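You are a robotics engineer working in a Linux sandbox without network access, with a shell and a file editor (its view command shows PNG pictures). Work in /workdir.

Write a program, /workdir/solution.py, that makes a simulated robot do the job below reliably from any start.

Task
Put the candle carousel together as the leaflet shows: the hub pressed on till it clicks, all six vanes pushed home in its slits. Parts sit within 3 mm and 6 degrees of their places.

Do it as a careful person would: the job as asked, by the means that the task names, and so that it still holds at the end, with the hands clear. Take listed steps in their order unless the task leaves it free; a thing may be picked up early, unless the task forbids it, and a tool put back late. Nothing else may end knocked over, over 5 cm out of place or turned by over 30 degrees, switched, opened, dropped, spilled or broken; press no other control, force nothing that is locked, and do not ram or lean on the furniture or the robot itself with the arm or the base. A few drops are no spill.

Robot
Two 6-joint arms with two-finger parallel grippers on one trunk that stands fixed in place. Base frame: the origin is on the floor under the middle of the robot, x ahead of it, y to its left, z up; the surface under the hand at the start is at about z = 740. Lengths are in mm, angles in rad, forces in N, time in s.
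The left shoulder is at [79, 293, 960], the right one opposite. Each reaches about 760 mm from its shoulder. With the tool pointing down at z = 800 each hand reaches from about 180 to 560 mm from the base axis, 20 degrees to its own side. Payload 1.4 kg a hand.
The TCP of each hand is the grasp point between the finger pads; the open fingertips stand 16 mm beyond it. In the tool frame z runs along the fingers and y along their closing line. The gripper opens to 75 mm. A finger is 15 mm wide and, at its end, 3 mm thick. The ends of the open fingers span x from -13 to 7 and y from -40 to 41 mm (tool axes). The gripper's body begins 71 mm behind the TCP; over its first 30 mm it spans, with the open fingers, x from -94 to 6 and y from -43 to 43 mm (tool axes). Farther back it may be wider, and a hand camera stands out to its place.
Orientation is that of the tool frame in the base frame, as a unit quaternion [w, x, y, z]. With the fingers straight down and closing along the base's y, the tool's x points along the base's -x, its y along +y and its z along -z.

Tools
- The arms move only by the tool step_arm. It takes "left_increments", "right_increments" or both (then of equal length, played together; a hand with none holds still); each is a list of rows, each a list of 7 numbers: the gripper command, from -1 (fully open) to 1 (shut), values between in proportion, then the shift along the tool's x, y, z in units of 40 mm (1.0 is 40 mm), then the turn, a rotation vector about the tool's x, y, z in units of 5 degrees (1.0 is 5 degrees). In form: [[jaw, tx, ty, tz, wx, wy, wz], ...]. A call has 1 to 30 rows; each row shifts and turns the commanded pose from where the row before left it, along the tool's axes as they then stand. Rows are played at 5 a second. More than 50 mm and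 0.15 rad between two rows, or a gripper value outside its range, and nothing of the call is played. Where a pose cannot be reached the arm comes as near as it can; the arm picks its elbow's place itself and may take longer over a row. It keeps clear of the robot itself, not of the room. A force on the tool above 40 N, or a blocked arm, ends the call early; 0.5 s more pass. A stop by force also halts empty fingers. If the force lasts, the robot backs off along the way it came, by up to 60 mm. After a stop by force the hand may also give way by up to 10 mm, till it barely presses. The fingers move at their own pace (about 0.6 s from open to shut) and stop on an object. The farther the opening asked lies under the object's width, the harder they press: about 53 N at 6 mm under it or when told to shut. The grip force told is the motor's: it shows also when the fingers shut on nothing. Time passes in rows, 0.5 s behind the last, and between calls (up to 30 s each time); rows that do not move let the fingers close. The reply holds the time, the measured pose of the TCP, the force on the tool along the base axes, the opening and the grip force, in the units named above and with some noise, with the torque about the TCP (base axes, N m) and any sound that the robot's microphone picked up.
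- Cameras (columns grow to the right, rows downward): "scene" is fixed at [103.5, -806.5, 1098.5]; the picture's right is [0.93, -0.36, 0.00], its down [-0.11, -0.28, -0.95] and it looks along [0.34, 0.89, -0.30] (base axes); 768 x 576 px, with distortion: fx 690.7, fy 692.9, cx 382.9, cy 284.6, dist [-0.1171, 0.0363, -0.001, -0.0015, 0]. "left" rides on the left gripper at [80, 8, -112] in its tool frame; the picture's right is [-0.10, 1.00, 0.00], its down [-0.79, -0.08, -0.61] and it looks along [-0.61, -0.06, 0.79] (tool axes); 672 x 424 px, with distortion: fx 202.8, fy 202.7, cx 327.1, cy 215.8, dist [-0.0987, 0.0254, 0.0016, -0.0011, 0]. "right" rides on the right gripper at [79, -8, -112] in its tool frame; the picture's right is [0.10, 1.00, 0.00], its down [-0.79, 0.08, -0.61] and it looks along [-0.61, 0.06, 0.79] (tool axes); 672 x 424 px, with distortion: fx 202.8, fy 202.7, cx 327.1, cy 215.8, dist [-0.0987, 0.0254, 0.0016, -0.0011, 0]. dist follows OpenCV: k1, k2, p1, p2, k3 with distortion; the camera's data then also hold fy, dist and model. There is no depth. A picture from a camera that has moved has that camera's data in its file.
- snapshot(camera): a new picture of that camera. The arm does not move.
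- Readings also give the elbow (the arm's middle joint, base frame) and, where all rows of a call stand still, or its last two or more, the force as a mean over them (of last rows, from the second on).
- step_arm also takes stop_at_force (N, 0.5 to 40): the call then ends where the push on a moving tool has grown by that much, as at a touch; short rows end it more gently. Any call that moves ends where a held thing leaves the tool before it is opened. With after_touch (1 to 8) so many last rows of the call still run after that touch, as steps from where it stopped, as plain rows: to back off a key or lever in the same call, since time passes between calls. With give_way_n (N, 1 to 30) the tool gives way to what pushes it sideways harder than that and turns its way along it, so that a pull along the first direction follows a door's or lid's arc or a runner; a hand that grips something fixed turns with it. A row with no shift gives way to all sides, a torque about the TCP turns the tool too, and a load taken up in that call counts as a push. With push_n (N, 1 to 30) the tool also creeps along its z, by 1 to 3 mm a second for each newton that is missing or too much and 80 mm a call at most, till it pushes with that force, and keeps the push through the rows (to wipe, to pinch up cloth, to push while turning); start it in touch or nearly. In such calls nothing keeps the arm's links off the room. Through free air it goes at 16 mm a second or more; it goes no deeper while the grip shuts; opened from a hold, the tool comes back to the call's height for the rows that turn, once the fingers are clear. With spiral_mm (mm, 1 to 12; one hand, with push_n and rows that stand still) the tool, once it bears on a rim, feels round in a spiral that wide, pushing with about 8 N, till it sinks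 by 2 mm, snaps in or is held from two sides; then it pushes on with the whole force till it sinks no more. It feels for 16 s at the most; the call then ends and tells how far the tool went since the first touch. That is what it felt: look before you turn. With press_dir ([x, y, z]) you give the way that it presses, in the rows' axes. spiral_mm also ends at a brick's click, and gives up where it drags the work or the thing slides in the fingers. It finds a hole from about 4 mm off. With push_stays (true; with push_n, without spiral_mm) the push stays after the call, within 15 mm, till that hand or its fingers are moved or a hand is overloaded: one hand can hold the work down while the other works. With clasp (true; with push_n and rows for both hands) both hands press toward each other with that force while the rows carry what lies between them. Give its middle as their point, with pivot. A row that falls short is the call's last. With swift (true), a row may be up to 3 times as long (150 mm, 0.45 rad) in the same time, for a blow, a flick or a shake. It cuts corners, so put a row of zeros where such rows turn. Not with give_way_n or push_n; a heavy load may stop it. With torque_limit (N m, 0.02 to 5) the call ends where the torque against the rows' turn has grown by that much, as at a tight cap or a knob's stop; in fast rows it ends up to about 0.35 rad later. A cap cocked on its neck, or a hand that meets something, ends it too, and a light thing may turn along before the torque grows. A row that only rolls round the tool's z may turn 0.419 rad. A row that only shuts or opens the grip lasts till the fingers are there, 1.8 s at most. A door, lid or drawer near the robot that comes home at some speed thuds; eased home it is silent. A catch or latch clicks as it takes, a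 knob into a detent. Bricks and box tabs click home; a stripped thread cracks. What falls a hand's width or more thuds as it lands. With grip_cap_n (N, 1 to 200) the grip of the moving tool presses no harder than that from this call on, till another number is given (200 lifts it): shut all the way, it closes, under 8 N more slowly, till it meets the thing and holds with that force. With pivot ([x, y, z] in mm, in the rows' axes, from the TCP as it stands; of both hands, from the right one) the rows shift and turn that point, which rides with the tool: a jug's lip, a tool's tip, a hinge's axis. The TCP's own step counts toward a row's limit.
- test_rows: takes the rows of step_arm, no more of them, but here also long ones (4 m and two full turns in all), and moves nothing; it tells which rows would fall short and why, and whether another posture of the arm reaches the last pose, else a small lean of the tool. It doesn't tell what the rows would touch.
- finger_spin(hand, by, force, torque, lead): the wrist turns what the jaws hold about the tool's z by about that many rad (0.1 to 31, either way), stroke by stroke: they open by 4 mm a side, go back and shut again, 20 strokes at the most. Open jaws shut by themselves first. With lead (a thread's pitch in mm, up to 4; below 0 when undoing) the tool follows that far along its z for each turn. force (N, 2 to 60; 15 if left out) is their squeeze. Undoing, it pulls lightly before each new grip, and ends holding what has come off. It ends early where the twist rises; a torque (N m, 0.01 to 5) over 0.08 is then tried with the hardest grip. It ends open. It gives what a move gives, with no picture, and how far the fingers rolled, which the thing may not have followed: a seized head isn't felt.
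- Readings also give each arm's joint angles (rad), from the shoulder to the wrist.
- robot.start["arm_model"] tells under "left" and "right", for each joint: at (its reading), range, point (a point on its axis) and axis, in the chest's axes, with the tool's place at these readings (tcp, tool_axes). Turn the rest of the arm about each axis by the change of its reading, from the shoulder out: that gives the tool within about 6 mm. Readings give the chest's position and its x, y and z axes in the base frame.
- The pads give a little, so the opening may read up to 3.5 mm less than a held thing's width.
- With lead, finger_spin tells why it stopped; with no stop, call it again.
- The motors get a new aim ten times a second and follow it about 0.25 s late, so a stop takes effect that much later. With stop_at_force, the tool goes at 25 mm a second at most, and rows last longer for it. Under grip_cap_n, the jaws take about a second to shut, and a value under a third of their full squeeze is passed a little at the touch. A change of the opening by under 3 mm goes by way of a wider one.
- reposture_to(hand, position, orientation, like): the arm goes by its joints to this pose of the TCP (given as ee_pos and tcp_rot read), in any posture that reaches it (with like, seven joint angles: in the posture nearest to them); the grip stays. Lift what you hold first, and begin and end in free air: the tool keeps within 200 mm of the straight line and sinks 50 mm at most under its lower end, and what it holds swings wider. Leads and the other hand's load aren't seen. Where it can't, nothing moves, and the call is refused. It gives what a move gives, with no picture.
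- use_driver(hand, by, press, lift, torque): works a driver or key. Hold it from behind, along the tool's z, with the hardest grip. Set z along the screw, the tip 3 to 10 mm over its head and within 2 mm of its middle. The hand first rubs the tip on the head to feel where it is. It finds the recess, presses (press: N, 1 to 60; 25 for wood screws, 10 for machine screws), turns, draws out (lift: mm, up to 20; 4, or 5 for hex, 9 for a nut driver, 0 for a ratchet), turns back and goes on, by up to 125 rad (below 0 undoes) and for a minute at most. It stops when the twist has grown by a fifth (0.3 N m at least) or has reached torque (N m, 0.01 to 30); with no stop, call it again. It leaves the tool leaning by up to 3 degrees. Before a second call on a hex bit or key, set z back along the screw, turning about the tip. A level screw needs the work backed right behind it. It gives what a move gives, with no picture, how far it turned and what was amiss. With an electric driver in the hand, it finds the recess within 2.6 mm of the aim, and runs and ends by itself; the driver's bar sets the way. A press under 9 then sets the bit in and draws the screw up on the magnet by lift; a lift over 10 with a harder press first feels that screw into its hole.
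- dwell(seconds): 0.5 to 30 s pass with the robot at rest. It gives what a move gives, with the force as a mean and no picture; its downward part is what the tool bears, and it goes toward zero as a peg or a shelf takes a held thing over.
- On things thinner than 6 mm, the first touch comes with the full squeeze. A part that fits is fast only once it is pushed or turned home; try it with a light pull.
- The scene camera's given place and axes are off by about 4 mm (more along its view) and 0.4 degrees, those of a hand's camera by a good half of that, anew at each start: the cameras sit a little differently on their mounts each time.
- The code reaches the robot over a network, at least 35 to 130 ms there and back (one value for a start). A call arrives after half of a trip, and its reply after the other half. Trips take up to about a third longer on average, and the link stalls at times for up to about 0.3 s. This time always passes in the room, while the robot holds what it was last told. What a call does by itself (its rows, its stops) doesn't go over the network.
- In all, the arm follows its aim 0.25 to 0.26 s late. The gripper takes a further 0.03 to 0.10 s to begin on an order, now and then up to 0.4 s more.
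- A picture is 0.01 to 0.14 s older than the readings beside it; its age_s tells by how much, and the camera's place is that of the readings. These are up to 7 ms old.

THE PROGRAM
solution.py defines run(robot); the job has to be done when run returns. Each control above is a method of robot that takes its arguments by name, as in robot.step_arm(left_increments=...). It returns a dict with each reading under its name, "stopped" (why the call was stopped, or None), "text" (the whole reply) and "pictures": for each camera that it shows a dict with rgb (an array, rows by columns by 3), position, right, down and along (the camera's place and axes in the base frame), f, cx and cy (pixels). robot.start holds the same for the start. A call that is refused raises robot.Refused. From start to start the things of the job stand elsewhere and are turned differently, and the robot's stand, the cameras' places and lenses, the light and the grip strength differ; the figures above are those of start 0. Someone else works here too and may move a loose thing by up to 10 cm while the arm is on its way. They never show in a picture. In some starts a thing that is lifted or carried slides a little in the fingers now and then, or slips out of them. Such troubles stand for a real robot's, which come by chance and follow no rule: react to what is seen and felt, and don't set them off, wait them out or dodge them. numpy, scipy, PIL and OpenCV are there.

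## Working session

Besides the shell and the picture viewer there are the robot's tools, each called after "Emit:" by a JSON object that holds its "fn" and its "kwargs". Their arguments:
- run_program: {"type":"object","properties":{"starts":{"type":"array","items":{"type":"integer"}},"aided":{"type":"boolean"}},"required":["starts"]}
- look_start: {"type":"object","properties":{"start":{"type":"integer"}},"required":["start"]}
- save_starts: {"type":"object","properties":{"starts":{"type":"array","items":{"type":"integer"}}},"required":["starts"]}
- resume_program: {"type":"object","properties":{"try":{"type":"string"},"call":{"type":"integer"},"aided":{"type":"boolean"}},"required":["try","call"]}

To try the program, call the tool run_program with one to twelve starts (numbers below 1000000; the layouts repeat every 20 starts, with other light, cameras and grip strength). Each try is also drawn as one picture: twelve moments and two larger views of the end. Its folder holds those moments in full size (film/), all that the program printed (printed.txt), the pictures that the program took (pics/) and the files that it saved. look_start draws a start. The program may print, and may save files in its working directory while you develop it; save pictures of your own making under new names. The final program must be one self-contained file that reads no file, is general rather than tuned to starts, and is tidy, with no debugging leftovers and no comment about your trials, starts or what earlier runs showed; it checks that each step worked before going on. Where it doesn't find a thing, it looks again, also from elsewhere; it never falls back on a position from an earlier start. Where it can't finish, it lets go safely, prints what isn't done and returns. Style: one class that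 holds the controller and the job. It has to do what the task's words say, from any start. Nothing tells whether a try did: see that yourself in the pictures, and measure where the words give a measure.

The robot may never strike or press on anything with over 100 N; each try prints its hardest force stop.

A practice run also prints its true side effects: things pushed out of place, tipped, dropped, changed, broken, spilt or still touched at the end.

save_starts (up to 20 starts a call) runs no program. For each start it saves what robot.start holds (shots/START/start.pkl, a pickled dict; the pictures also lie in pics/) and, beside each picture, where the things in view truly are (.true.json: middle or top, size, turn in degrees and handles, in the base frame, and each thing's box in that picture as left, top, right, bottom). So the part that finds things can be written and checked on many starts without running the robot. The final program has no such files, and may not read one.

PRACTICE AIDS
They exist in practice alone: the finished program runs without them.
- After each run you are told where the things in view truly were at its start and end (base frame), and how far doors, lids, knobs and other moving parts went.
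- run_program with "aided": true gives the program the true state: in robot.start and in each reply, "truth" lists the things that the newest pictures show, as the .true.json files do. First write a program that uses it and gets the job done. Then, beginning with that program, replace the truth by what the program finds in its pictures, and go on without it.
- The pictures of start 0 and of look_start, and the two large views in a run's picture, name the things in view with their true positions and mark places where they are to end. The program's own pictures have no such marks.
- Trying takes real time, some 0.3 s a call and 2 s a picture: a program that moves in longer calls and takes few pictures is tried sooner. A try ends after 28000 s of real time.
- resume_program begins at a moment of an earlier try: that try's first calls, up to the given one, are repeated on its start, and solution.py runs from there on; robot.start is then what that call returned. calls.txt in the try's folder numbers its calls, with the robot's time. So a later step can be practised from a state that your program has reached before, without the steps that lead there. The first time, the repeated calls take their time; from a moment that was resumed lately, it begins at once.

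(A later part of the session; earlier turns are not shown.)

```bash
cd /workdir && sed -n 1075,1590p solution.py
```

```text
        """Of (cost, tool poses, result), the merit and result of that which leaves most room at its poses."""
        rated = []
        for cost, poses, result in options:
            postures = [self.posture(side, poses[0])]
            if self.leeway(side, postures[0]) > .04:
                postures += [self.posture(side, T, postures[0]) for T in poses[1:]]
                leeway = min(self.leeway(side, q) for q in postures)
                if leeway > .04:
                    rated.append((min(leeway, .25) / .25 - cost - .08 * length(postures[0][4:] - [np.pi / 2, 0]),
                                  postures, result))
        best = -np.inf, None
        for merit, postures, result in sorted(rated, key=lambda r: -r[0]):
            if merit > best[0]:
                room = min(self.clearance(side, q, opening, obstacles, limit=16) for q in postures)
                if room > 0 and merit + (room - 16) / 8 > best[0]:
                    best = merit + (room - 16) / 8, result
        return best

    def place_of(self, seat):
        return self.where(seat[0]) @ seat[1]

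    def occupant(self, seat):
        return next((name for name, (parent, local) in self.seats.items()
                     if parent == seat[0] and apart(local, seat[1])[0] < 1), None)

    def still_to_swing(self, home):
        """By how much the rotor must turn to bring a slit to the end of the stretch where the right hand can serve it."""
        return wrap(bearing(self.where('base')[:3, 3] - self.arms['right'].links.points[0]) - 90 - bearing(home[:3, 2]))

    def served_slit(self):
        return min(KINDS['vane'].seats, key=lambda seat: abs(self.still_to_swing(self.place_of(seat)) - 42))

    def spun(self, T, angle):
        """A pose turned about the carousel's axis."""
        axis = pose(self.where('base')[:3, 3])
        return axis @ rz(angle) @ inv(axis) @ T

    def swung(self, home, share=1):
        """Where a vane's place is after a share of its swing."""
        return self.spun(home, share * self.still_to_swing(home))

    def choose_seat(self, name, hold, opening):
        """The merit of the best seat for a part on which the tool has a given hold, and that seat."""
        kind, options, other = kind_of(name), [], OPPOSITE[kind_of(name).side]
        for (parent, local), spin in product(kind.seats, kind.turns):
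            if not self.occupant((parent, local)):
                home = self.where(parent) @ local @ spin
                poses = [home @ hold, home @ at(0, 0, kind.entry + 22) @ hold, home @ hold @ at(0, 0, -40)]
                if name in VANES:
                    poses.append(self.swung(home) @ hold)
                options.append((0, poses, (parent, local @ spin)))
        obstacles = self.obstacles(kind.side, other, other + ' arm', *(VANES if name in VANES else [name]))
        return self.best_pose(kind.side, options, opening, obstacles)

    def fallen(self, name):
        return self.tree[name][0] is None

    def finger_room(self, name):
        return 8 if self.fallen(name) else 20

    def choose_grasp(self, name):
        """The tool's pose on a part that suits both its picking and its placing, and the part's width there."""
        kind, part, best, other = kind_of(name), self.where(name), (-np.inf, None), OPPOSITE[kind_of(name).side]
        obstacles = self.obstacles(kind.side, name, other, other + ' arm')
        for hold, width, cost in kind.holds:
            if 2 - cost > best[0]:
                options = [(cost, [part @ G, part @ G @ at(0, 0, -50), at(0, 0, 30) @ part @ G], G)
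                           for G in (spin @ hold for spin in kind.turns)]
                merit, grasp = self.best_pose(kind.side, options, width + self.finger_room(name), obstacles)
                if merit + 1 > best[0]:
                    merit += 1 if name in self.seats else self.choose_seat(name, hold, width + 12)[0]
                    best = max(best, (merit, (grasp, width)), key=lambda b: b[0])
        if best[1] is None:
            raise Trouble(f'there is no way to take the {name} to its place')
        return best[1]

    def outward(self, name):
        return unit(self.place_of(self.seats[name])[:3, 2] * [1, 1, 0])

    def vane_toward(self, way):
        return min(VANES, key=lambda name: abs(wrap(bearing(self.outward(name)) - way)))

    def droop(self, name):
        """By how many degrees a vane hangs down, as last seen."""
        return -np.degrees(np.arcsin(self.where(name, 'hub')[2, 2]))

    def at_tip(self, name, stance, out):
        """The tool's pose when the side of its shut fingers is so far off a vane's tip."""
        way, (sign, slant, lean) = self.outward(name), stance
        T = aim(apply(self.where(name), VANE_TIP) + out * way, bearing(way) + 90 * sign + slant, lean)
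        return T @ rx(-10 * sign) @ at(4, -4.7 * sign, -6)

    def at_edge(self, name, stance, out):
        """The tool's pose when the pad of one open finger is so far under a vane's lower edge, or farther back."""
        (sign, tilt, slant, lean), rim = stance, apply(self.where(name), self.forms['vane'].skin)
        R = rz(bearing(self.outward(name)) + slant) @ rx(tilt) @ ry(180 + lean)
        T = at(*rim[np.argmin(rim @ R[:3, 1])]) @ R @ rz(90 - 90 * sign)
        return T @ at(3, (37.5 - min(out, 6)) * sign, -6 - 2.5 * max(out - 6, 0))

    def choose_stances(self, pair, touch, stances, opening, angle):
        """For two opposite vanes, the hand for each and how it stands to touch it and to go round with it by an angle."""
        best = -np.inf, None
        for sides in (SIDES, SIDES[::-1]):
            limbs, total, plan = [], 0, []
            for side, name in sorted(zip(sides, pair), key=lambda task: -self.outward(task[1])[0]):
                options = [(cost, [touch(name, stance, out) for out in (18, 6, -6)], stance) for cost, stance in stances
                           if self.leeway(side, self.posture(side, self.spun(touch(name, stance, 12), angle))) > .06]
                obstacles = self.obstacles(side, OPPOSITE[side], OPPOSITE[side] + ' arm', name) + limbs
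                merit, stance = self.best_pose(side, options, opening, obstacles)
                total, plan = total + merit, plan + [(side, name, stance)]
                limbs = self.limbs(side, self.posture(side, touch(name, stance, 18)), opening) if stance else []
            best = max(best, (total, plan), key=lambda b: b[0])
        if best[1] is None:
            raise Trouble('the vanes cannot be reached')
        return best[1]

    def post_watcher(self, side, point, camera, worker_poses=()):
        """Sets a free hand where it sees a point from another side than a camera does, clear of the working hand."""
        worker = OPPOSITE[side]
        limbs = [limb for T in worker_poses for limb in self.limbs(worker, self.posture(worker, T, self.arms[worker].q), 60)]
        obstacles, mount = self.obstacles(side) + limbs, self.tree[side + ' camera'][1][:3, 3]
        screens = limbs[:3] + [body for body in obstacles if body.frame in self.seats]
        if 'hub' in self.seats:
            obstacles.append(self.body('sweep', self.where('hub')))
        taken, options, probes = unit(point - self.where(camera)[:3, 3]), [], point + box(-5, 5, -5, 5, -5, 5)
        for heading, lean in product(range(-120, 121, 15), (20, 35, 50, 65)):
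            for aside, ahead in [(0, 85), (0, 120), (0, 160), (0, 200), *product((-125, 125), (30, 80, 140))]:
                T = aim(point, heading, lean) @ at(-45, aside, -ahead)
                eye = apply(T, mount)
                way, hidden = unit(point - eye), cast(screens, eye, unit(probes - eye)).depth < length(probes - eye)
                options.append((length(point - eye) / 100 + 2 * abs(way @ taken) + 2 * hidden.mean() - way[2]
                                + min(apart(T, self.where(side))[0] / 100, .3), T))
        for _, T in sorted(options, key=lambda option: option[0]):
            q = self.posture(side, T)
            if self.leeway(side, q) > .08 and self.clearance(side, q, 75, obstacles, limit=24) > 23:
                return self.travel(side, T, 75)
        self.park(side)

    # The steps of the job

    def survey(self):
        """Looks over the table from above for the base, the holders still in use and the parts that were missed."""
        wanted = {'base'} | {self.tree[name][0] for name in PARTS} | self.missed - {self.held(side) for side in SIDES}
        views = {side: [name for name in ('base', holder, *PARTS) if name in wanted]
                 for side, holder in zip(SIDES, HOLDERS[1:]) if not self.held(side)}
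        missing, self.missed = set().union(*views.values()), {name for name in PARTS if self.tree[name][0] == 'astray'}
        for (x, y, heading), side in product(((350, 210, -15), (380, 130, -25), (380, 300, 5), (300, 250, 20)), views):
            sign = 1 if side == 'left' else -1
            if missing.intersection(views[side]):
                self.travel(side, aim((x, sign * y, 1020), sign * heading, 18), 75)
                pic = self.snap(side)
                scores = self.study(pic)
                for name in (name for name in views[side] if name in missing):
                    if scores.get(name, 0) > .65 or name in HOLDERS and self.find(pic, name):
                        missing.remove(name)
                    elif name in PARTS and self.find_part(pic, name):
                        missing.remove(name)
                        self.seats.pop(name, None)
                if 'hub' in self.seats and min(scores.get(name, 1) for name in self.riders('spindle')) < MATCH + .1:
                    self.find_heading(pic)
        missing -= set(PARTS) & set(self.known())
        if missing:
            raise Trouble(f'the {" and the ".join(sorted(missing))} cannot be found')

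    def grip(self, name):
        """Shuts a hand on a part. One that has fallen is first seen from more sides, and the fingertips go down to rest."""
        side = kind_of(name).side
        for _ in range(2 * self.fallen(name)):
            self.post_watcher(side, self.body(name, self.where(name)).box[0], side + ' camera')
            self.look(side, name)
        grasp, width = self.choose_grasp(name)
        self.make_room(side, [self.where(name) @ grasp @ at(0, 0, back) for back in (0, -50)])
        self.travel(side, self.where(name) @ grasp @ at(0, 0, -50), width + self.finger_room(name))
        for back, within in ((22, 2), (0, .7)):
            self.look(side, self.tree[name][0], name)
            self.steer(side, self.where(name) @ grasp @ at(0, 0, -back), within)
        if self.fallen(name):
            self.glide(side, at(0, 0, -2.5) @ self.where(side), load=0)
        self.set_opening(side, width + 4, 1)
        self.set_opening(side, 0)
        if not width - 4.5 < self.now[side + '_opening'] < width + 2:
            raise Trouble(f'the fingers have not closed on the {name}')
        self.origins[name], local = (self.tree[name][0], self.tree[name][1] @ self.error(name)), self.where(name, side)
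        local = at(0, -apply(local, grasp[:3, 3])[1], 0) @ local
        self.hang(name, side, local, (.7, .5, .7, 1.5, 1.5, 1.5), inv(local))

    def lift(self, name):
        side = kind_of(name).side
        self.glide(side, at(0, 0, 18) @ self.where(side), 3, load=0)
        self.glide(side, at(0, 0, 14) @ self.where(side))
        self.look(side, name)

    def track(self, name, home, out):
        """The tool's pose when the part that it holds is so far out of its place; the arch first meets the spindle's top."""
        if name == 'arch':
            lean = apply(self.where('spindle'), [0, 0, 176]) - home[:3, 3]
            home = at(*lean[:2] * np.clip((out - 20) / 20, 0, 1), 0) @ home
        return home @ at(0, 0, out) @ self.where(kind_of(name).side, name)

    def standing_out(self, name, home):
        return (inv(home) @ self.where(name))[2, 3]

    def press(self, name, home, out, force):
        side = kind_of(name).side
        self.glide(side, self.track(name, home, out), 3, self.bend(side, -force * home[:3, 2], self.where(name)[:3, 3]))

    def push(self, name, home, goal):
        """Feeds the held part in till it is so far out, or clicks. It presses harder while it stalls, but lightly on the rim."""
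        kind, force, out = kind_of(name), 0, self.standing_out(name, home)
        for _ in range(45):
            if out < goal or name == 'hub' and self.clicked:
                break
            self.press(name, home, max(out - 2.5, goal - 1.5), force)
            before, out = out, self.standing_out(name, home)
            if before - out > 3:
                force = max(force - 2, 0)
            elif before - out < .6:
                if force >= (kind.force if out < kind.depth - 3 else 4):
                    break
                force += 2
        if force:
            self.press(name, home, out, 0)

    def watch(self, name, seat):
        """Looks with both hands how far the held part stands out of a seat, after a push that may have moved either."""
        side = kind_of(name).side
        if self.arched() and seat[0] != 'base':
            self.rock(1.5 if name in VANES else .5)
        self.loosen('base', .1)
        self.loosen(name, .5)
        self.look(side, 'base', name)
        self.look(OPPOSITE[side], seat[0], name)
        return self.standing_out(name, self.place_of(seat))

    def approach(self, name):
        """Brings the held part before the best seat, and the other hand to where it can watch. Gives the seat."""
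        kind, side = kind_of(name), kind_of(name).side
        seat = self.choose_seat(name, self.where(side, name), self.now[side + '_opening'] + 12)[1]
        if seat is None:
            self.put_back(name)
            raise Trouble(f'the {name} cannot be brought to its place')
        home = self.place_of(seat)
        poses = [self.track(name, home, out) for out in (kind.entry + 22, 0)]
        if name in VANES:
            poses += [self.track(name, self.swung(home, share), 0) for share in (.5, 1)]
        self.make_room(side, poses)
        self.travel(side, poses[0])
        self.loosen(name)
        self.look(side, seat[0], name)
        self.post_watcher(OPPOSITE[side], apply(self.place_of(seat), [0, 0, sum(kind.gates[0]) + 3]), side + ' camera', poses)
        self.look(OPPOSITE[side], seat[0], name)
        return seat

    def enter(self, name, seat, gate, shift):
        """Feeds the held part through a gate under the eyes of both hands, or draws it back. Tells whether it went in."""
        side, (out, height) = kind_of(name).side, gate
        self.steer(side, self.track(name, self.place_of(seat), out + 6), 1.5)
        self.look(side, seat[0], name)
        self.look(OPPOSITE[side], seat[0], name)
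        home, entered = self.place_of(seat) @ at(*shift, 0), False
        self.steer(side, self.track(name, home, out + 2), .5, apply(self.where(name, side), [0, 0, height]), home[:3, 2])
        try:
            self.push(name, home, max(out - 8, 2))
            entered = self.watch(name, seat) < out - (2.8 if name in VANES else 4.5)
        finally:
            entered |= name == 'hub' and self.clicked
            if not entered:
                self.press(name, home, out + 8, 0)
                self.settle()
                self.loosen(name)
        return entered

    def insert(self, name):
        """Sets the held part into a seat, trying afresh and a little aside if it catches on a rim. Gives the seat."""
        kind = kind_of(name)
        for shifts in (((0, 0), (0, 0)), ((0, 0), (0, 1.2), (0, -1.2)), ((1.2, 0), (-1.2, 0))):
            seat, entered = self.approach(name), False
            try:
                entered = all(any(self.enter(name, seat, gate, shift) for shift in shifts) for gate in kind.gates)
            finally:
                if not entered and self.standing_out(name, self.place_of(seat)) < kind.entry:
                    self.press(name, self.place_of(seat), kind.entry + 8, 0)
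            if entered:
                return seat
        raise Trouble(f'the {name} does not go in')

    def swing(self, name, home):
        """Turns the rotor by the vane in the hand, so that the next slit comes round or, at last, all vanes are in reach."""
        whole, last = self.still_to_swing(home), not set(VANES) - {name, *self.seats}
        angle = np.clip(wrap(LAST_BEARING - bearing(home[:3, 2])), 0, max(whole, 0)) if last else whole
        spins = np.linspace(0, angle, 2 + int(abs(angle) / 3))[1:]
        self.follow('right', [self.spun(at(0, 0, .5) @ self.track(name, home, -2.5), spin) for spin in spins], 0)

    def release(self, side):
        self.set_opening(side, self.now[side + '_opening'] + 14)
        self.glide(side, self.where(side) @ at(0, 0, -40), 6)

    def finish(self, name, seat):
        """Pushes a part that is in its seat home, and lets go of it.

        The rotor gives way before a vane and is followed. The finial is left to sink by itself, which spares the vanes.
        """
        kind, side = kind_of(name), kind_of(name).side
        try:
            for _ in range(4 if name in VANES and name not in self.seats else 0):
                self.push(name, self.place_of(seat), max(self.standing_out(name, self.place_of(seat)) - 9, -3))
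                if self.watch(name, seat) < 2.5:
                    break
            self.settle()
            if name in VANES:
                self.swing(name, self.place_of(seat))
            elif name != 'finial' or name in self.seats:
                self.push(name, self.place_of(seat), -3.5 if name == 'hub' else -.5)
        finally:
            part, home = self.where(name), self.place_of(seat)
            if name != 'arch' and name not in VANES:
                seat = seat[0], seat[1] @ rz(bearing((inv(home) @ part)[:3, 0]))
            self.seats[name] = seat
            self.hang(name, seat[0], seat[1] @ kind.droop, (.3, .3, 1.5, 1.5, 1.5, 2))
            self.settle(bearing(part[:3, 2]) - bearing(home[:3, 2]) if name in VANES else 0)
            self.release(side)
        self.look(side, seat[0], name)
        self.look(OPPOSITE[side], name)
        if name not in VANES:
            self.check(name)

    def facing(self, name):
        return self.occupant(('hub', rz(180) @ self.seats[name][1]))

    def flank(self, name, touch, stances, opening, angle=0):
        """Brings the hands close to a vane and to the opposite one. Gives (hand, vane, stance) for both."""
        plan = self.choose_stances((name, self.facing(name)), touch, stances, opening, angle)
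        for side, vane, stance in plan:
            self.travel(side, touch(vane, stance, 18), opening)
            self.look(side, 'hub', vane)
        for side, vane, stance in plan:
            self.steer(side, touch(vane, stance, 5), 1.5)
            self.look(side, 'hub', vane)
        return plan

    def squeeze(self, name, angle=0):
        """Pushes a vane and the opposite one home between the fingertips of both hands, rights the rotor and turns it."""
        plan, self.done['levelling'] = self.flank(name, self.at_tip, TIP_STANCES, 0, angle), False
        lean = (self.where('hub') - self.where('base'))[:3, 3] @ self.outward(name) * self.outward(name)
        turning = [(-1.5, 0, 1, spin) for spin in np.linspace(0, angle, 1 + int(np.ceil(abs(angle) / 10)))[1:]]
        for out, force, share, spin in ((-2, 0, .5, 0), (-2, 2, 1, 0), *turning, (0, 0, 1, angle), (5, 0, 1, angle)):
            goals = {}
            for side, vane, stance in plan:
                T = self.at_tip(vane, stance, out - self.standing_out(vane, self.place_of(self.seats[vane])))
                goals[side] = self.spun(at(*-share * lean) @ T, spin), -force * self.outward(vane)
            self.ease(goals, 8)
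        self.settle(angle)
        for side, vane, stance in plan:
            self.glide(side, at(*13 * self.outward(vane)) @ self.where(side))
        self.review(plan, KINDS['vane'].droop)

    def flick(self, name, height):
        """Raises a vane and the opposite one, with a stroke to some height over their level.

        A finger under each blade carries it up along the slant of its slit, where friction then holds it. The touch is
        brief, since the other vanes sink as long as it lasts.
        """
        plan, commands = self.flank(name, self.at_edge, EDGE_STANCES, 75), {}
        for side, vane, stance in plan:
            arm, T, rise = self.arms[side], self.at_edge(vane, stance, 0), height + 66 * np.radians(self.droop(vane))
            up, aside = np.array([0, 0, rise]), .8 * rise * cross(np.array([0, 0, 1]), self.outward(vane))
            shifts = [share * (up + aside) for share in (.2, .6, 1)] + [.6 * aside - [0, 0, 8]]
            path = [self.posture(side, at(*shift) @ T, arm.q) for shift in shifts]
            if min(self.leeway(side, q) for q in path) < -.1:
                raise Trouble(f'the {side} hand cannot reach that far')
            commands[side] = path + arm.sag
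        self.send(commands, 0)
        for side, vane, stance in plan:
            self.glide(side, self.where(side) @ at(0, 0, -30))
        self.review(plan, ry(3.2), 3)

    def level(self):
        """Raises the vanes, which sink in the play of their slits, as long as they are home and the rotor is upright.

        The right hand begins as far round as it can; each stroke turns the rotor on, into the left hand's reach.
        """
        vane = self.vane_toward(FAR_BEARING - 72)
        angle = FAR_BEARING - 60 - bearing(self.outward(vane))
        if abs(angle) > 3:
            self.squeeze(vane, angle)
        for way, height, most in ((0, 4.5, 3.3), (-60, 3.6, 4), (60, 2.8, 4.5)):
            vane = self.vane_toward(FAR_BEARING + way)
            for extra in (0, .7):
                if not all(self.done[name] for name in ('spindle', *VANES)):
                    return
                self.flick(vane, height + extra)
                if max(self.droop(vane), self.droop(self.facing(vane))) < most:
                    break
        self.done['levelling'] = True

    def review(self, plan, droop, spin=0):
        """Looks how two vanes that the hands have just left sit in their slits, and how the rotor stands."""
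        self.settle(spin)
        for _, vane, _ in plan:
            self.hang(vane, 'hub', self.seats[vane][1] @ droop, (.3, .3, 2, 3, 1, 1.5), at(0, 0, 6))
        for side, vane, _ in plan:
            self.look(side, 'hub', vane)
        for name in ('spindle', *(vane for _, vane, _ in plan)):
            self.check(name)

    def check(self, name):
        """Notes whether a part, as last seen, sits in its place. Opposite vanes are measured together, from tip to tip."""
        miss = inv(self.place_of(self.seats[name])) @ self.where(name)
        if name in VANES and self.facing(name):
            miss[2, 3] = (miss[2, 3] + self.standing_out(self.facing(name), self.place_of(self.seats[self.facing(name)]))) / 2
        self.done[name] = (length(miss[:2, 3]) < 2 and miss[2, 3] < 1.6 and (name != 'hub' or self.clicked)
                           and miss[2, 2] > np.cos(np.radians(1.6 if name == 'spindle' and self.arched() else 8)))

    def assemble(self, name):
        """Puts a part in its place; one that already stands in its seat is pushed home, or set upright."""
        if name == 'levelling':
            return self.level()
        if set(VANES) <= set(self.seats) and name in ('spindle', 'arch', *VANES):
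            return self.squeeze(name if name in VANES else max(VANES, key=lambda vane: self.where(vane, 'base')[1, 2]))
        if not self.held(kind_of(name).side):
            self.grip(name)
            if name not in self.seats:
                self.lift(name)
        self.finish(name, self.seats.get(name) or self.insert(name))

    def unplaced(self, name):
        return name in PARTS and name not in self.seats

    def next_step(self, tries):
        """The first step in the leaflet's order that needs work, or the vane by which the rotor is turned on for it."""
        wanted = (name for name in STEPS if self.unplaced(name) or not self.done[name] and tries[name, False] < 4)
        held, name = self.held('left') or self.held('right'), next(wanted, None)
        loose = [vane for vane in VANES if self.unplaced(vane)]
        if loose and name in VANES and not held:
            return self.occupant(self.served_slit()) or loose[0]
        return held or name

    def inspect(self):
        """Looks at the finished carousel from above with each hand, taking no part's place for granted."""
        self.settle()
        for name in PARTS[2:]:
            self.doubt(name, (.2, .2, 0, 0, 0, 0) if name == 'hub' else (.3, .3, 1, 1, 1, 1))
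        for side, sign in zip(SIDES, (1, -1)):
            self.park(OPPOSITE[side])
            views = [aim(self.where('base')[:3, 3] + [-30, sign * 40, 275], -sign * 35, lean) for lean in (25, 35, 45)]
            self.travel(side, max(views, key=lambda T: min(self.leeway(side, self.posture(side, T)), .15)), 75)
            self.look(side, 'base', 'hub', *VANES, 'finial')
        for name in PARTS:
            self.check(name)
        self.done['levelling'] = max(map(self.droop, VANES)) < 5.2

    def recover(self):
        """Draws the hands back after a step has gone wrong, and looks again where things are."""
        for side in SIDES:
            name, arm = self.held(side), self.arms[side]
            if name and self.now[side + '_opening'] < 2:
                self.hang(name, 'astray', np.eye(4), np.zeros(6))
                self.missed.add(name)
            elif not name and arm.jaw > -1 and self.now[side + '_opening'] > 2:
                self.set_opening(side, max(self.now[side + '_opening'], 37.5 * (1 - arm.jaw)) + 12)
        self.settle()
        jammed = any(arm.stopped_at for arm in self.arms.values())
        for side in sorted(SIDES, key=lambda side: self.arms[side].stopped_at):
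            if jammed or self.held(side):
                self.park(side)
        self.survey()

    def put_back(self, name):
        """Sets a held part down where it was taken from."""
        side = kind_of(name).side
        T = self.place_of(self.origins[name]) @ self.where(side, name)
        self.travel(side, at(0, 0, 30) @ T)
        self.look(side)
        self.steer(side, at(0, 0, 18) @ self.place_of(self.origins[name]) @ self.where(side, name), .7)
        self.glide(side, self.place_of(self.origins[name]) @ self.where(side, name), 3, load=0)
        self.hang(name, *self.origins[name], (1, 1, 1, 2, 2, 2))
        self.release(side)

    def leave(self):
        """Lets go of what is still held, takes the hands away and tells what is not done."""
        for side in SIDES:
            try:
                if self.held(side):
                    self.put_back(self.held(side))
                self.park(side)
            except (Trouble, self.robot.Refused) as trouble:
                print(f'Leaving: {trouble}.')
        left = [name for name in STEPS if not self.done[name]]
        print(f'Not done: {", ".join(left)}.' if left else 'The carousel is together.')

    def work(self):
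        """Takes the steps one by one; after one that fails it looks round and goes on from what it sees."""
        for side in SIDES:
            self.fit(self.prepare(self.now['pictures'][side], side), [side])
        tries, troubles, shaken, inspected = Counter(), 0, True, False
        for _ in range(45):
            try:
                if shaken:
                    self.recover()
                name, shaken = self.next_step(tries), False
                tries[name, self.unplaced(name)] += 1
                if tries[name, True] > 6 or inspected and not name:
                    break
                inspected = not name
                self.assemble(name) if name else self.inspect()
            except (Trouble, self.robot.Refused) as trouble:
                print(f'Looking again: {trouble}.')
                troubles, shaken, inspected = troubles + 1, True, False
                if troubles > 12:
                    break
        self.leave()


def run(robot):
    Carousel(robot).work()
```

```bash
cd /workdir && cp solution.py /tmp/solution_025.py && grep -nE "open\(|truth|pickle|import os|import sys" solution.py; python3 -m pyflakes solution.py 2>&1 | head
```

```text
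926:        """How far an arm is from its limits, as read and in truth; a large error also shortens its reach."""
python3.13: No module named pyflakes
```

Emit:
{"fn": "run_program", "kwargs": {"starts": [192,193,194,195,196,197,198,199,200,201]}}

```text
start 192: the program ran to its end; ended at 1148 s after 831 calls; force stops 0; side effects: none; picture: runs/025_start192/film.png
truly, at the start (base frame, mm): carousel base middle [435.0, 67.0, 758.0], turned -94.0 degrees; tree spindle middle [423.0, 350.0, 834.0], turned -116.0 degrees; carousel arch middle [477.0, 278.0, 824.0], turned -116.0 degrees; finial middle [292.0, 309.0, 773.0], turned -116.0 degrees; small candle middle [343.0, 412.0, 780.0], turned -116.0 degrees; small candle middle [317.0, 361.0, 780.0], turned -116.0 degrees; carousel vane middle [353.0, -216.0, 762.0], turned -59.0 degrees; carousel vane middle [404.0, -311.0, 762.0], turned -62.0 degrees; carousel vane middle [408.0, -186.0, 762.0], turned -61.0 degrees; carousel vane middle [462.0, -279.0, 762.0], turned -58.0 degrees; carousel vane middle [463.0, -155.0, 762.0], turned -63.0 degrees; carousel vane middle [517.0, -248.0, 762.0], turned -60.0 degrees; slotted hub middle [370.0, 276.0, 774.0], turned -116.0 degrees; carousel parts block middle [392.0, 321.0, 751.0], turned -116.0 degrees; vane rest middle [436.0, -235.0, 750.0], turned -61.0 degrees
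truly, at the end (base frame, mm): carousel base middle [438.0, 65.0, 758.0], turned -91.0 degrees; tree spindle middle [438.0, 65.0, 835.0], turned -166.0 degrees; carousel arch middle [438.0, 65.0, 824.0], turned 89.0 degrees; finial middle [438.0, 65.0, 946.0], turned -108.0 degrees; small candle middle [374.0, 67.0, 794.0], turned 144.0 degrees; small candle middle [502.0, 64.0, 794.0], turned 82.0 degrees; carousel vane middle [425.0, 13.0, 921.0], turned -104.0 degrees; carousel vane middle [452.0, 116.0, 922.0], turned 77.0 degrees; carousel vane middle [387.0, 52.0, 920.0], turned -165.0 degrees; carousel vane middle [490.0, 77.0, 920.0], turned 14.0 degrees; carousel vane middle [402.0, 103.0, 921.0], turned 135.0 degrees; carousel vane middle [476.0, 27.0, 920.0], turned -44.0 degrees; slotted hub middle [439.0, 65.0, 923.0], turned -167.0 degrees; carousel parts block middle [392.0, 321.0, 751.0], turned -116.0 degrees; vane rest middle [439.0, -233.0, 750.0], turned -60.0 degrees
Looking again: the right hand cannot reach that far.
Looking again: the vane 4 cannot be brought to its place.
The carousel is together.

start 193: the program ran to its end; ended at 1072 s after 789 calls; force stops 0; side effects: none; picture: runs/025_start193/film.png
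truly, at the start (base frame, mm): carousel base middle [432.0, 20.0, 758.0], turned -77.0 degrees; tree spindle middle [502.0, 273.0, 834.0], turned -92.0 degrees; carousel arch middle [581.0, 231.0, 824.0], turned -92.0 degrees; finial middle [399.0, 182.0, 773.0], turned -92.0 degrees; small candle middle [403.0, 296.0, 780.0], turned -92.0 degrees; small candle middle [401.0, 239.0, 780.0], turned -92.0 degrees; carousel vane middle [475.0, -169.0, 762.0], turned -123.0 degrees; carousel vane middle [412.0, -257.0, 762.0], turned -126.0 degrees; carousel vane middle [527.0, -205.0, 762.0], turned -125.0 degrees; carousel vane middle [467.0, -295.0, 762.0], turned -122.0 degrees; carousel vane middle [578.0, -241.0, 762.0], turned -127.0 degrees; carousel vane middle [519.0, -331.0, 762.0], turned -124.0 degrees; slotted hub middle [484.0, 184.0, 774.0], turned -92.0 degrees; carousel parts block middle [486.0, 234.0, 751.0], turned -92.0 degrees; vane rest middle [495.0, -252.0, 750.0], turned -125.0 degrees; candle carousel leaflet middle [738.0, 140.0, 873.0], turned -90.0 degrees
truly, at the end (base frame, mm): carousel base middle [432.0, 20.0, 758.0], turned -77.0 degrees; tree spindle middle [432.0, 20.0, 835.0], turned -108.0 degrees; carousel arch middle [432.0, 20.0, 824.0], turned -77.0 degrees; finial middle [433.0, 21.0, 946.0], turned -108.0 degrees; small candle middle [370.0, 6.0, 794.0], turned -102.0 degrees; small candle middle [494.0, 35.0, 794.0], turned 157.0 degrees; carousel vane middle [420.0, -31.0, 922.0], turned -103.0 degrees; carousel vane middle [448.0, 71.0, 920.0], turned 74.0 degrees; carousel vane middle [381.0, 8.0, 921.0], turned -166.0 degrees; carousel vane middle [485.0, 33.0, 920.0], turned 14.0 degrees; carousel vane middle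 [397.0, 59.0, 920.0], turned 134.0 degrees; carousel vane middle [470.0, -18.0, 920.0], turned -45.0 degrees; slotted hub middle [433.0, 20.0, 923.0], turned -107.0 degrees; vane rest middle [496.0, -252.0, 750.0], turned -125.0 degrees; carousel parts block middle [486.0, 234.0, 751.0], turned -92.0 degrees
The carousel is together.

start 194: the program ran to its end; ended at 1158 s after 878 calls; force stops 0; side effects: none; picture: runs/025_start194/film.png
truly, at the start (base frame, mm): carousel base middle [435.0, 61.0, 758.0], turned -88.0 degrees; tree spindle middle [471.0, 337.0, 834.0], turned -111.0 degrees; carousel arch middle [532.0, 271.0, 824.0], turned -111.0 degrees; finial middle [344.0, 284.0, 773.0], turned -111.0 degrees; small candle middle [384.0, 391.0, 780.0], turned -111.0 degrees; small candle middle [364.0, 338.0, 780.0], turned -111.0 degrees; carousel vane middle [436.0, -133.0, 762.0], turned -78.0 degrees; carousel vane middle [454.0, -240.0, 762.0], turned -81.0 degrees; carousel vane middle [498.0, -122.0, 762.0], turned -80.0 degrees; carousel vane middle [519.0, -227.0, 762.0], turned -77.0 degrees; carousel vane middle [559.0, -110.0, 762.0], turned -82.0 degrees; carousel vane middle [581.0, -216.0, 762.0], turned -79.0 degrees; slotted hub middle [425.0, 258.0, 774.0], turned -111.0 degrees; carousel parts block middle [443.0, 305.0, 751.0], turned -111.0 degrees; vane rest middle [508.0, -177.0, 750.0], turned -80.0 degrees
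truly, at the end (base frame, mm): carousel base middle [435.0, 61.0, 758.0], turned -88.0 degrees; tree spindle middle [435.0, 60.0, 835.0], turned -168.0 degrees; carousel arch middle [435.0, 60.0, 824.0], turned 91.0 degrees; finial middle [435.0, 60.0, 946.0], turned -138.0 degrees; small candle middle [371.0, 58.0, 794.0], turned 167.0 degrees; small candle middle [499.0, 63.0, 794.0], turned 107.0 degrees; carousel vane middle [419.0, 8.0, 920.0], turned -106.0 degrees; carousel vane middle [450.0, 111.0, 921.0], turned 75.0 degrees; carousel vane middle [384.0, 48.0, 921.0], turned -166.0 degrees; carousel vane middle [487.0, 71.0, 920.0], turned 13.0 degrees; carousel vane middle [400.0, 99.0, 920.0], turned 133.0 degrees; carousel vane middle [471.0, 21.0, 920.0], turned -46.0 degrees; slotted hub middle [435.0, 60.0, 923.0], turned -168.0 degrees; carousel parts block middle [443.0, 305.0, 751.0], turned -111.0 degrees; vane rest middle [509.0, -177.0, 750.0], turned -80.0 degrees
The carousel is together.

start 195: the program ran to its end; ended at 1002 s after 709 calls; force stops 0; side effects: none; picture: runs/025_start195/film.png
truly, at the start (base frame, mm): carousel base middle [428.0, 36.0, 758.0], turned -102.0 degrees; tree spindle middle [447.0, 294.0, 834.0], turned -98.0 degrees; carousel arch middle [521.0, 244.0, 824.0], turned -98.0 degrees; finial middle [336.0, 213.0, 773.0], turned -98.0 degrees; small candle middle [351.0, 327.0, 780.0], turned -98.0 degrees; small candle middle [343.0, 271.0, 780.0], turned -98.0 degrees; carousel vane middle [341.0, -150.0, 762.0], turned -107.0 degrees; carousel vane middle [303.0, -251.0, 762.0], turned -110.0 degrees; carousel vane middle [400.0, -170.0, 762.0], turned -109.0 degrees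; carousel vane middle [366.0, -273.0, 762.0], turned -106.0 degrees; carousel vane middle [459.0, -191.0, 762.0], turned -111.0 degrees; carousel vane middle [425.0, -294.0, 762.0], turned -108.0 degrees; slotted hub middle [421.0, 207.0, 774.0], turned -98.0 degrees; vane rest middle [381.0, -224.0, 750.0], turned -109.0 degrees; carousel parts block middle [427.0, 256.0, 751.0], turned -98.0 degrees
truly, at the end (base frame, mm): carousel base middle [428.0, 35.0, 758.0], turned -102.0 degrees; tree spindle middle [428.0, 36.0, 835.0], turned -167.0 degrees; carousel arch middle [428.0, 35.0, 824.0], turned 78.0 degrees; finial middle [428.0, 36.0, 946.0], turned -107.0 degrees; small candle middle [366.0, 48.0, 794.0], turned 159.0 degrees; small candle middle [491.0, 23.0, 794.0], turned -152.0 degrees; carousel vane middle [413.0, -15.0, 920.0], turned -105.0 degrees; carousel vane middle [441.0, 87.0, 921.0], turned 77.0 degrees; carousel vane middle [376.0, 23.0, 920.0], turned -166.0 degrees; carousel vane middle [479.0, 48.0, 920.0], turned 14.0 degrees; carousel vane middle [391.0, 74.0, 920.0], turned 134.0 degrees; carousel vane middle [464.0, -2.0, 920.0], turned -46.0 degrees; slotted hub middle [428.0, 36.0, 923.0], turned -167.0 degrees; vane rest middle [383.0, -224.0, 750.0], turned -109.0 degrees; carousel parts block middle [427.0, 256.0, 751.0], turned -98.0 degrees
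The carousel is together.

start 196: the program ran to its end; ended at 1810 s after 1211 calls; force stops 0; side effects: none; picture: runs/025_start196/film.png
truly, at the start (base frame, mm): carousel base middle [394.0, 53.0, 758.0], turned -80.0 degrees; tree spindle middle [516.0, 322.0, 834.0], turned -101.0 degrees; carousel arch middle [587.0, 268.0, 824.0], turned -101.0 degrees; finial middle [400.0, 248.0, 773.0], turned -101.0 degrees; small candle middle [422.0, 361.0, 780.0], turned -101.0 degrees; small candle middle [411.0, 305.0, 780.0], turned -101.0 degrees; carousel vane middle [321.0, -211.0, 762.0], turned -79.0 degrees; carousel vane middle [336.0, -318.0, 762.0], turned -82.0 degrees; carousel vane middle [383.0, -202.0, 762.0], turned -81.0 degrees; carousel vane middle [402.0, -308.0, 762.0], turned -78.0 degrees; carousel vane middle [445.0, -192.0, 762.0], turned -83.0 degrees; carousel vane middle [464.0, -299.0, 762.0], turned -80.0 degrees; slotted hub middle [484.0, 237.0, 774.0], turned -101.0 degrees; vane rest middle [392.0, -257.0, 750.0], turned -81.0 degrees; carousel parts block middle [494.0, 286.0, 751.0], turned -101.0 degrees
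truly, at the end (base frame, mm): carousel base middle [395.0, 53.0, 758.0], turned -80.0 degrees; tree spindle middle [394.0, 53.0, 835.0], turned -101.0 degrees; carousel arch middle [394.0, 53.0, 824.0], turned -80.0 degrees; finial middle [394.0, 53.0, 946.0], turned -57.0 degrees; small candle middle [332.0, 42.0, 794.0], turned -139.0 degrees; small candle middle [458.0, 64.0, 794.0], turned 150.0 degrees; carousel vane middle [385.0, 0.0, 921.0], turned -98.0 degrees; carousel vane middle [353.0, 87.0, 921.0], turned 141.0 degrees; carousel vane middle [435.0, 18.0, 920.0], turned -39.0 degrees; carousel vane middle [402.0, 105.0, 922.0], turned 83.0 degrees; carousel vane middle [344.0, 34.0, 921.0], turned -159.0 degrees; carousel vane middle [444.0, 70.0, 920.0], turned 20.0 degrees; slotted hub middle [394.0, 53.0, 923.0], turned -101.0 degrees; vane rest middle [392.0, -257.0, 750.0], turned -81.0 degrees; carousel parts block middle [493.0, 286.0, 751.0], turned -101.0 degrees
Looking again: the right hand cannot reach that far.
Looking again: a move was stopped: out of reach.
The carousel is together.

start 197: the program ran to its end; ended at 1069 s after 780 calls; force stops 0; side effects: none; picture: runs/025_start197/film.png
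truly, at the start (base frame, mm): carousel base middle [430.0, 8.0, 758.0], turned -90.0 degrees; tree spindle middle [497.0, 301.0, 834.0], turned -73.0 degrees; carousel arch middle [585.0, 286.0, 824.0], turned -73.0 degrees; finial middle [428.0, 181.0, 773.0], turned -73.0 degrees; small candle middle [395.0, 291.0, 780.0], turned -73.0 degrees; small candle middle [412.0, 237.0, 780.0], turned -73.0 degrees; carousel vane middle [455.0, -184.0, 762.0], turned -81.0 degrees; carousel vane middle [466.0, -291.0, 762.0], turned -84.0 degrees; carousel vane middle [517.0, -176.0, 762.0], turned -83.0 degrees; carousel vane middle [532.0, -283.0, 762.0], turned -80.0 degrees; carousel vane middle [579.0, -168.0, 762.0], turned -85.0 degrees; carousel vane middle [594.0, -275.0, 762.0], turned -82.0 degrees; slotted hub middle [508.0, 211.0, 774.0], turned -73.0 degrees; carousel parts block middle [494.0, 259.0, 751.0], turned -73.0 degrees; vane rest middle [524.0, -232.0, 750.0], turned -83.0 degrees
truly, at the end (base frame, mm): carousel base middle [430.0, 8.0, 758.0], turned -90.0 degrees; tree spindle middle [430.0, 8.0, 835.0], turned -107.0 degrees; carousel arch middle [430.0, 8.0, 824.0], turned -90.0 degrees; finial middle [430.0, 8.0, 946.0], turned -91.0 degrees; small candle middle [366.0, 7.0, 794.0], turned -75.0 degrees; small candle middle [494.0, 8.0, 794.0], turned 171.0 degrees; carousel vane middle [416.0, -44.0, 920.0], turned -105.0 degrees; carousel vane middle [445.0, 58.0, 920.0], turned 74.0 degrees; carousel vane middle [379.0, -5.0, 920.0], turned -166.0 degrees; carousel vane middle [482.0, 20.0, 920.0], turned 15.0 degrees; carousel vane middle [394.0, 46.0, 920.0], turned 133.0 degrees; carousel vane middle [467.0, -31.0, 920.0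], turned -46.0 degrees; slotted hub middle [430.0, 7.0, 923.0], turned -107.0 degrees; carousel parts block middle [494.0, 259.0, 751.0], turned -73.0 degrees; vane rest middle [526.0, -231.0, 750.0], turned -83.0 degrees
The carousel is together.

start 198: the program ran to its end; ended at 1967 s after 1295 calls; force stops 0; side effects: none; picture: runs/025_start198/film.png
truly, at the start (base frame, mm): carousel base middle [471.0, 61.0, 758.0], turned -97.0 degrees; tree spindle middle [502.0, 315.0, 834.0], turned -92.0 degrees; carousel arch middle [581.0, 272.0, 824.0], turned -92.0 degrees; finial middle [399.0, 223.0, 773.0], turned -92.0 degrees; small candle middle [403.0, 338.0, 780.0], turned -92.0 degrees; small candle middle [401.0, 281.0, 780.0], turned -92.0 degrees; carousel vane middle [353.0, -177.0, 762.0], turned -81.0 degrees; carousel vane middle [364.0, -285.0, 762.0], turned -84.0 degrees; carousel vane middle [415.0, -170.0, 762.0], turned -83.0 degrees; carousel vane middle [431.0, -277.0, 762.0], turned -80.0 degrees; carousel vane middle [477.0, -162.0, 762.0], turned -85.0 degrees; carousel vane middle [493.0, -269.0, 762.0], turned -82.0 degrees; slotted hub middle [484.0, 225.0, 774.0], turned -92.0 degrees; vane rest middle [422.0, -226.0, 750.0], turned -83.0 degrees; carousel parts block middle [486.0, 275.0, 751.0], turned -92.0 degrees
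truly, at the end (base frame, mm): carousel base middle [472.0, 61.0, 758.0], turned -97.0 degrees; tree spindle middle [472.0, 61.0, 835.0], turned -122.0 degrees; carousel arch middle [471.0, 61.0, 824.0], turned -97.0 degrees; finial middle [472.0, 60.0, 946.0], turned -122.0 degrees; small candle middle [408.0, 69.0, 794.0], turned -142.0 degrees; small candle middle [535.0, 53.0, 794.0], turned 173.0 degrees; carousel vane middle [441.0, 15.0, 918.0], turned -125.0 degrees; carousel vane middle [501.0, 105.0, 919.0], turned 55.0 degrees; carousel vane middle [417.0, 64.0, 919.0], turned 176.0 degrees; carousel vane middle [524.0, 58.0, 920.0], turned -4.0 degrees; carousel vane middle [448.0, 109.0, 919.0], turned 115.0 degrees; carousel vane middle [495.0, 13.0, 919.0], turned -65.0 degrees; slotted hub middle [471.0, 61.0, 923.0], turned -122.0 degrees; vane rest middle [424.0, -225.0, 750.0], turned -83.0 degrees; carousel parts block middle [486.0, 276.0, 751.0], turned -92.0 degrees
Looking again: the hub is not where it was.
Not done: vane 1, vane 3, levelling.

start 199: the program ran to its end; ended at 1015 s after 750 calls; force stops 0; side effects: none; picture: runs/025_start199/film.png
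truly, at the start (base frame, mm): carousel base middle [446.0, 19.0, 758.0], turned -81.0 degrees; tree spindle middle [414.0, 322.0, 834.0], turned -124.0 degrees; carousel arch middle [458.0, 245.0, 824.0], turned -124.0 degrees; finial middle [278.0, 299.0, 773.0], turned -124.0 degrees; small candle middle [342.0, 395.0, 780.0], turned -124.0 degrees; small candle middle [310.0, 347.0, 780.0], turned -124.0 degrees; carousel vane middle [361.0, -227.0, 762.0], turned -67.0 degrees; carousel vane middle [399.0, -329.0, 762.0], turned -70.0 degrees; carousel vane middle [420.0, -205.0, 762.0], turned -69.0 degrees; carousel vane middle [461.0, -304.0, 762.0], turned -66.0 degrees; carousel vane middle [478.0, -182.0, 762.0], turned -71.0 degrees; carousel vane middle [519.0, -282.0, 762.0], turned -68.0 degrees; slotted hub middle [351.0, 256.0, 774.0], turned -124.0 degrees; vane rest middle [440.0, -257.0, 750.0], turned -69.0 degrees; carousel parts block middle [379.0, 298.0, 751.0], turned -124.0 degrees; candle carousel leaflet middle [709.0, 23.0, 873.0], turned -97.0 degrees
truly, at the end (base frame, mm): carousel base middle [446.0, 19.0, 758.0], turned -81.0 degrees; tree spindle middle [446.0, 19.0, 835.0], turned -169.0 degrees; carousel arch middle [446.0, 19.0, 824.0], turned 99.0 degrees; finial middle [445.0, 19.0, 946.0], turned -94.0 degrees; small candle middle [383.0, 8.0, 794.0], turned 166.0 degrees; small candle middle [509.0, 29.0, 794.0], turned 78.0 degrees; carousel vane middle [429.0, -32.0, 921.0], turned -107.0 degrees; carousel vane middle [462.0, 69.0, 921.0], turned 73.0 degrees; carousel vane middle [393.0, 9.0, 920.0], turned -169.0 degrees; carousel vane middle [498.0, 29.0, 920.0], turned 12.0 degrees; carousel vane middle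 [411.0, 59.0, 920.0], turned 131.0 degrees; carousel vane middle [481.0, -21.0, 920.0], turned -48.0 degrees; slotted hub middle [445.0, 19.0, 923.0], turned -109.0 degrees; carousel parts block middle [379.0, 298.0, 751.0], turned -124.0 degrees; vane rest middle [441.0, -257.0, 750.0], turned -69.0 degrees
The carousel is together.

start 200: the program ran to its end; ended at 1223 s after 867 calls; force stops 0; side effects: none; picture: runs/025_start200/film.png
truly, at the start (base frame, mm): carousel base middle [414.0, 26.0, 758.0], turned -96.0 degrees; tree spindle middle [408.0, 312.0, 834.0], turned -98.0 degrees; carousel arch middle [482.0, 261.0, 824.0], turned -98.0 degrees; finial middle [296.0, 232.0, 773.0], turned -98.0 degrees; small candle middle [312.0, 346.0, 780.0], turned -98.0 degrees; small candle middle [304.0, 289.0, 780.0], turned -98.0 degrees; carousel vane middle [355.0, -182.0, 762.0], turned -99.0 degrees; carousel vane middle [332.0, -288.0, 762.0], turned -102.0 degrees; carousel vane middle [417.0, -194.0, 762.0], turned -101.0 degrees; carousel vane middle [398.0, -301.0, 762.0], turned -98.0 degrees; carousel vane middle [478.0, -206.0, 762.0], turned -103.0 degrees; carousel vane middle [460.0, -313.0, 762.0], turned -100.0 degrees; slotted hub middle [381.0, 225.0, 774.0], turned -98.0 degrees; vane rest middle [406.0, -250.0, 750.0], turned -101.0 degrees; carousel parts block middle [388.0, 274.0, 751.0], turned -98.0 degrees; candle carousel leaflet middle [724.0, -43.0, 873.0], turned -98.0 degrees
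truly, at the end (base frame, mm): carousel base middle [414.0, 26.0, 758.0], turned -96.0 degrees; tree spindle middle [414.0, 26.0, 835.0], turned -154.0 degrees; carousel arch middle [414.0, 26.0, 824.0], turned 84.0 degrees; finial middle [415.0, 26.0, 946.0], turned -77.0 degrees; small candle middle [351.0, 33.0, 794.0], turned 154.0 degrees; small candle middle [478.0, 19.0, 794.0], turned -146.0 degrees; carousel vane middle [414.0, -27.0, 922.0], turned -88.0 degrees; carousel vane middle [417.0, 79.0, 921.0], turned 89.0 degrees; carousel vane middle [368.0, 1.0, 921.0], turned -151.0 degrees; carousel vane middle [462.0, 50.0, 920.0], turned 28.0 degrees; carousel vane middle [370.0, 55.0, 920.0], turned 147.0 degrees; carousel vane middle [459.0, -3.0, 920.0], turned -33.0 degrees; slotted hub middle [415.0, 26.0, 923.0], turned -154.0 degrees; carousel parts block middle [388.0, 274.0, 751.0], turned -98.0 degrees; vane rest middle [407.0, -250.0, 750.0], turned -101.0 degrees
The carousel is together.

start 201: the program ran to its end; ended at 1107 s after 808 calls; force stops 0; side effects: none; picture: runs/025_start201/film.png
truly, at the start (base frame, mm): carousel base middle [466.0, 33.0, 758.0], turned -108.0 degrees; tree spindle middle [393.0, 345.0, 834.0], turned -77.0 degrees; carousel arch middle [480.0, 324.0, 824.0], turned -77.0 degrees; finial middle [317.0, 231.0, 773.0], turned -77.0 degrees; small candle middle [291.0, 343.0, 780.0], turned -77.0 degrees; small candle middle [304.0, 287.0, 780.0], turned -77.0 degrees; carousel vane middle [385.0, -170.0, 762.0], turned -111.0 degrees; carousel vane middle [341.0, -269.0, 762.0], turned -114.0 degrees; carousel vane middle [442.0, -194.0, 762.0], turned -113.0 degrees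; carousel vane middle [403.0, -294.0, 762.0], turned -110.0 degrees; carousel vane middle [500.0, -218.0, 762.0], turned -115.0 degrees; carousel vane middle [461.0, -318.0, 762.0], turned -112.0 degrees; slotted hub middle [398.0, 254.0, 774.0], turned -77.0 degrees; vane rest middle [421.0, -246.0, 750.0], turned -113.0 degrees; carousel parts block middle [387.0, 303.0, 751.0], turned -77.0 degrees
truly, at the end (base frame, mm): carousel base middle [466.0, 33.0, 758.0], turned -108.0 degrees; tree spindle middle [466.0, 32.0, 835.0], turned -112.0 degrees; carousel arch middle [466.0, 33.0, 824.0], turned -108.0 degrees; finial middle [466.0, 32.0, 946.0], turned -81.0 degrees; small candle middle [405.0, 52.0, 794.0], turned 128.0 degrees; small candle middle [527.0, 13.0, 794.0], turned -112.0 degrees; carousel vane middle [447.0, -18.0, 920.0], turned -110.0 degrees; carousel vane middle [485.0, 81.0, 920.0], turned 69.0 degrees; carousel vane middle [414.0, 24.0, 920.0], turned -170.0 degrees; carousel vane middle [519.0, 40.0, 920.0], turned 9.0 degrees; carousel vane middle [433.0, 73.0, 920.0], turned 129.0 degrees; carousel vane middle [500.0, -9.0, 920.0], turned -50.0 degrees; slotted hub middle [466.0, 32.0, 923.0], turned -112.0 degrees; carousel parts block middle [387.0, 303.0, 751.0], turned -77.0 degrees; vane rest middle [421.0, -246.0, 750.0], turned -113.0 degrees
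The carousel is together.
```

```bash
cd /workdir; ls runs/025_start198 runs/025_start198/pics | head -30; ls runs/025_start198/pics | wc -l; head -5 runs/025_start198/calls.txt; cat dev/show.py; ls dev
```

```text
runs/025_start198:
calls.txt
film
film.png
pics
printed.txt
solution.py

runs/025_start198/pics:
000_left.json
000_left.png
000_right.json
000_right.png
000_scene.json
000_scene.png
002_left.json
002_left.png
005_right.json
005_right.png
009_left.json
009_left.png
011_left.json
011_left.png
019_left.json
019_left.png
021_left.json
021_left.png
024_right.json
024_right.png
027_left.json
670
1 4.2 s step_arm
2 4.3 s snapshot
3 8.7 s step_arm
4 8.8 s snapshot
5 13.7 s step_arm
import cv2,numpy as np
def overlay(c,pic,names=None,sc=2,crop=None):
    e=c.edges(pic,names or c.known()); im=pic['rgb'][...,::-1]; crop=crop or [0,0,im.shape[1],im.shape[0]]
    im=cv2.resize(np.ascontiguousarray(im[crop[1]:crop[3],crop[0]:crop[2]]),None,fx=sc,fy=sc,interpolation=cv2.INTER_CUBIC)
    for p in (e.uv-crop[:2]+.5)*sc-.5: cv2.circle(im,(int(p[0]*16),int(p[1]*16)),14,(0,255,0),-1,cv2.LINE_AA,4)
    return im
import pickle,sys,glob
sys.path.insert(0,'/workdir/dev')
def load(run,call,when='after'):
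    import sol
    st=pickle.load(open(sorted(glob.glob(run+'/ck_*.pkl'))[0],'rb'))
    class R: start=st['start']
    c=load.c=getattr(load,'c',None) or sol.Carousel(R)
    d=pickle.load(open(f'{run}/lk_{call:04d}.pkl','rb')); c.revert(d[when]); c.arms=d['arms']; c.now.update(d['now']); side=d['pic']['camera'].split()[0]
    k=sorted(glob.glob(run+"/lk_*.pkl")).index(f"{run}/lk_{call:04d}.pkl"); f=sorted([x for x in glob.glob(run+"/pics/*.png") if "/000_" not in x],key=lambda x:int(x.split("/")[-1].split("_")[0]))[k:]
    pic=c.prepare({**d['pic'],'rgb':cv2.imread(f[0])[...,::-1].copy()},side); c.truth=d['truth']
    return c,pic
def ck(f):
    import sol
    st=pickle.load(open(f,'rb'))
    class R: start=st.pop('start')
    c=sol.Carousel(R); now=st.pop('now'); c.__dict__.update(st); c.now.update(now); return c
if __name__=='__main__':
    # show.py run scale cols raw(0/1/2) call[:name[:w:h]]...
    from sol import *
    run,sc,cols,raw=sys.argv[1],float(sys.argv[2]),int(sys.argv[3]),int(sys.argv[4]); ims=[]
    for a in sys.argv[5:]:
        a=a.split(':'); c,pic=load(run,int(a[0])); crop=None
        if len(a)>1:
            n=a[1].replace('_',' '); w,h=map(int,a[2:4]) if len(a)>2 else (200,150)
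            p=project(pic,apply(c.where(n,pic['camera']),c.forms[n.split()[0]].centre if n not in SIDES else [0,0,0])).astype(int)
            x,y=np.clip(p[0]-w//2,0,672-w),np.clip(p[1]-h//2,0,424-h); crop=[x,y,x+w,y+h]
        for names in [[c.known()+list(SIDES)],[['base_']],[['base_'],c.known()+list(SIDES)]][raw]:
            im=overlay(c,pic,names,sc,crop); cv2.putText(im,a[0],(3,14),0,.5,(0,255,255),1); ims.append(im)
    H=max(i.shape[0] for i in ims);W=max(i.shape[1] for i in ims); ims=[np.pad(i,((0,H-i.shape[0]),(0,W-i.shape[1]),(0,0))) for i in ims]
    while len(ims)%cols: ims.append(0*ims[0])
    cv2.imwrite('/workdir/v/m.png',np.vstack([np.hstack(ims[i:i+cols]) for i in range(0,len(ims),cols)]))
ba.py
build.py
cal2.py
calib.py
dim.json
droop.py
e1.py
e2.py
e3.py
edge.py
err2.py
errmodel.py
fingers.py
fl.py
fl2.py
geo.py
hooks.py
kin0.py
lg.sh
lr.sh
mock.py
mont.py
ops.py
ortho.py
reach.py
resume.py
show.py
show1.py
show2.py
slides.py
sol.py
stiff.py
sub.py
t1.py
truthlib.py
vh.py
vs.py
watchdog.py
x2.py
x3.py
x4.py
xlib.py
```

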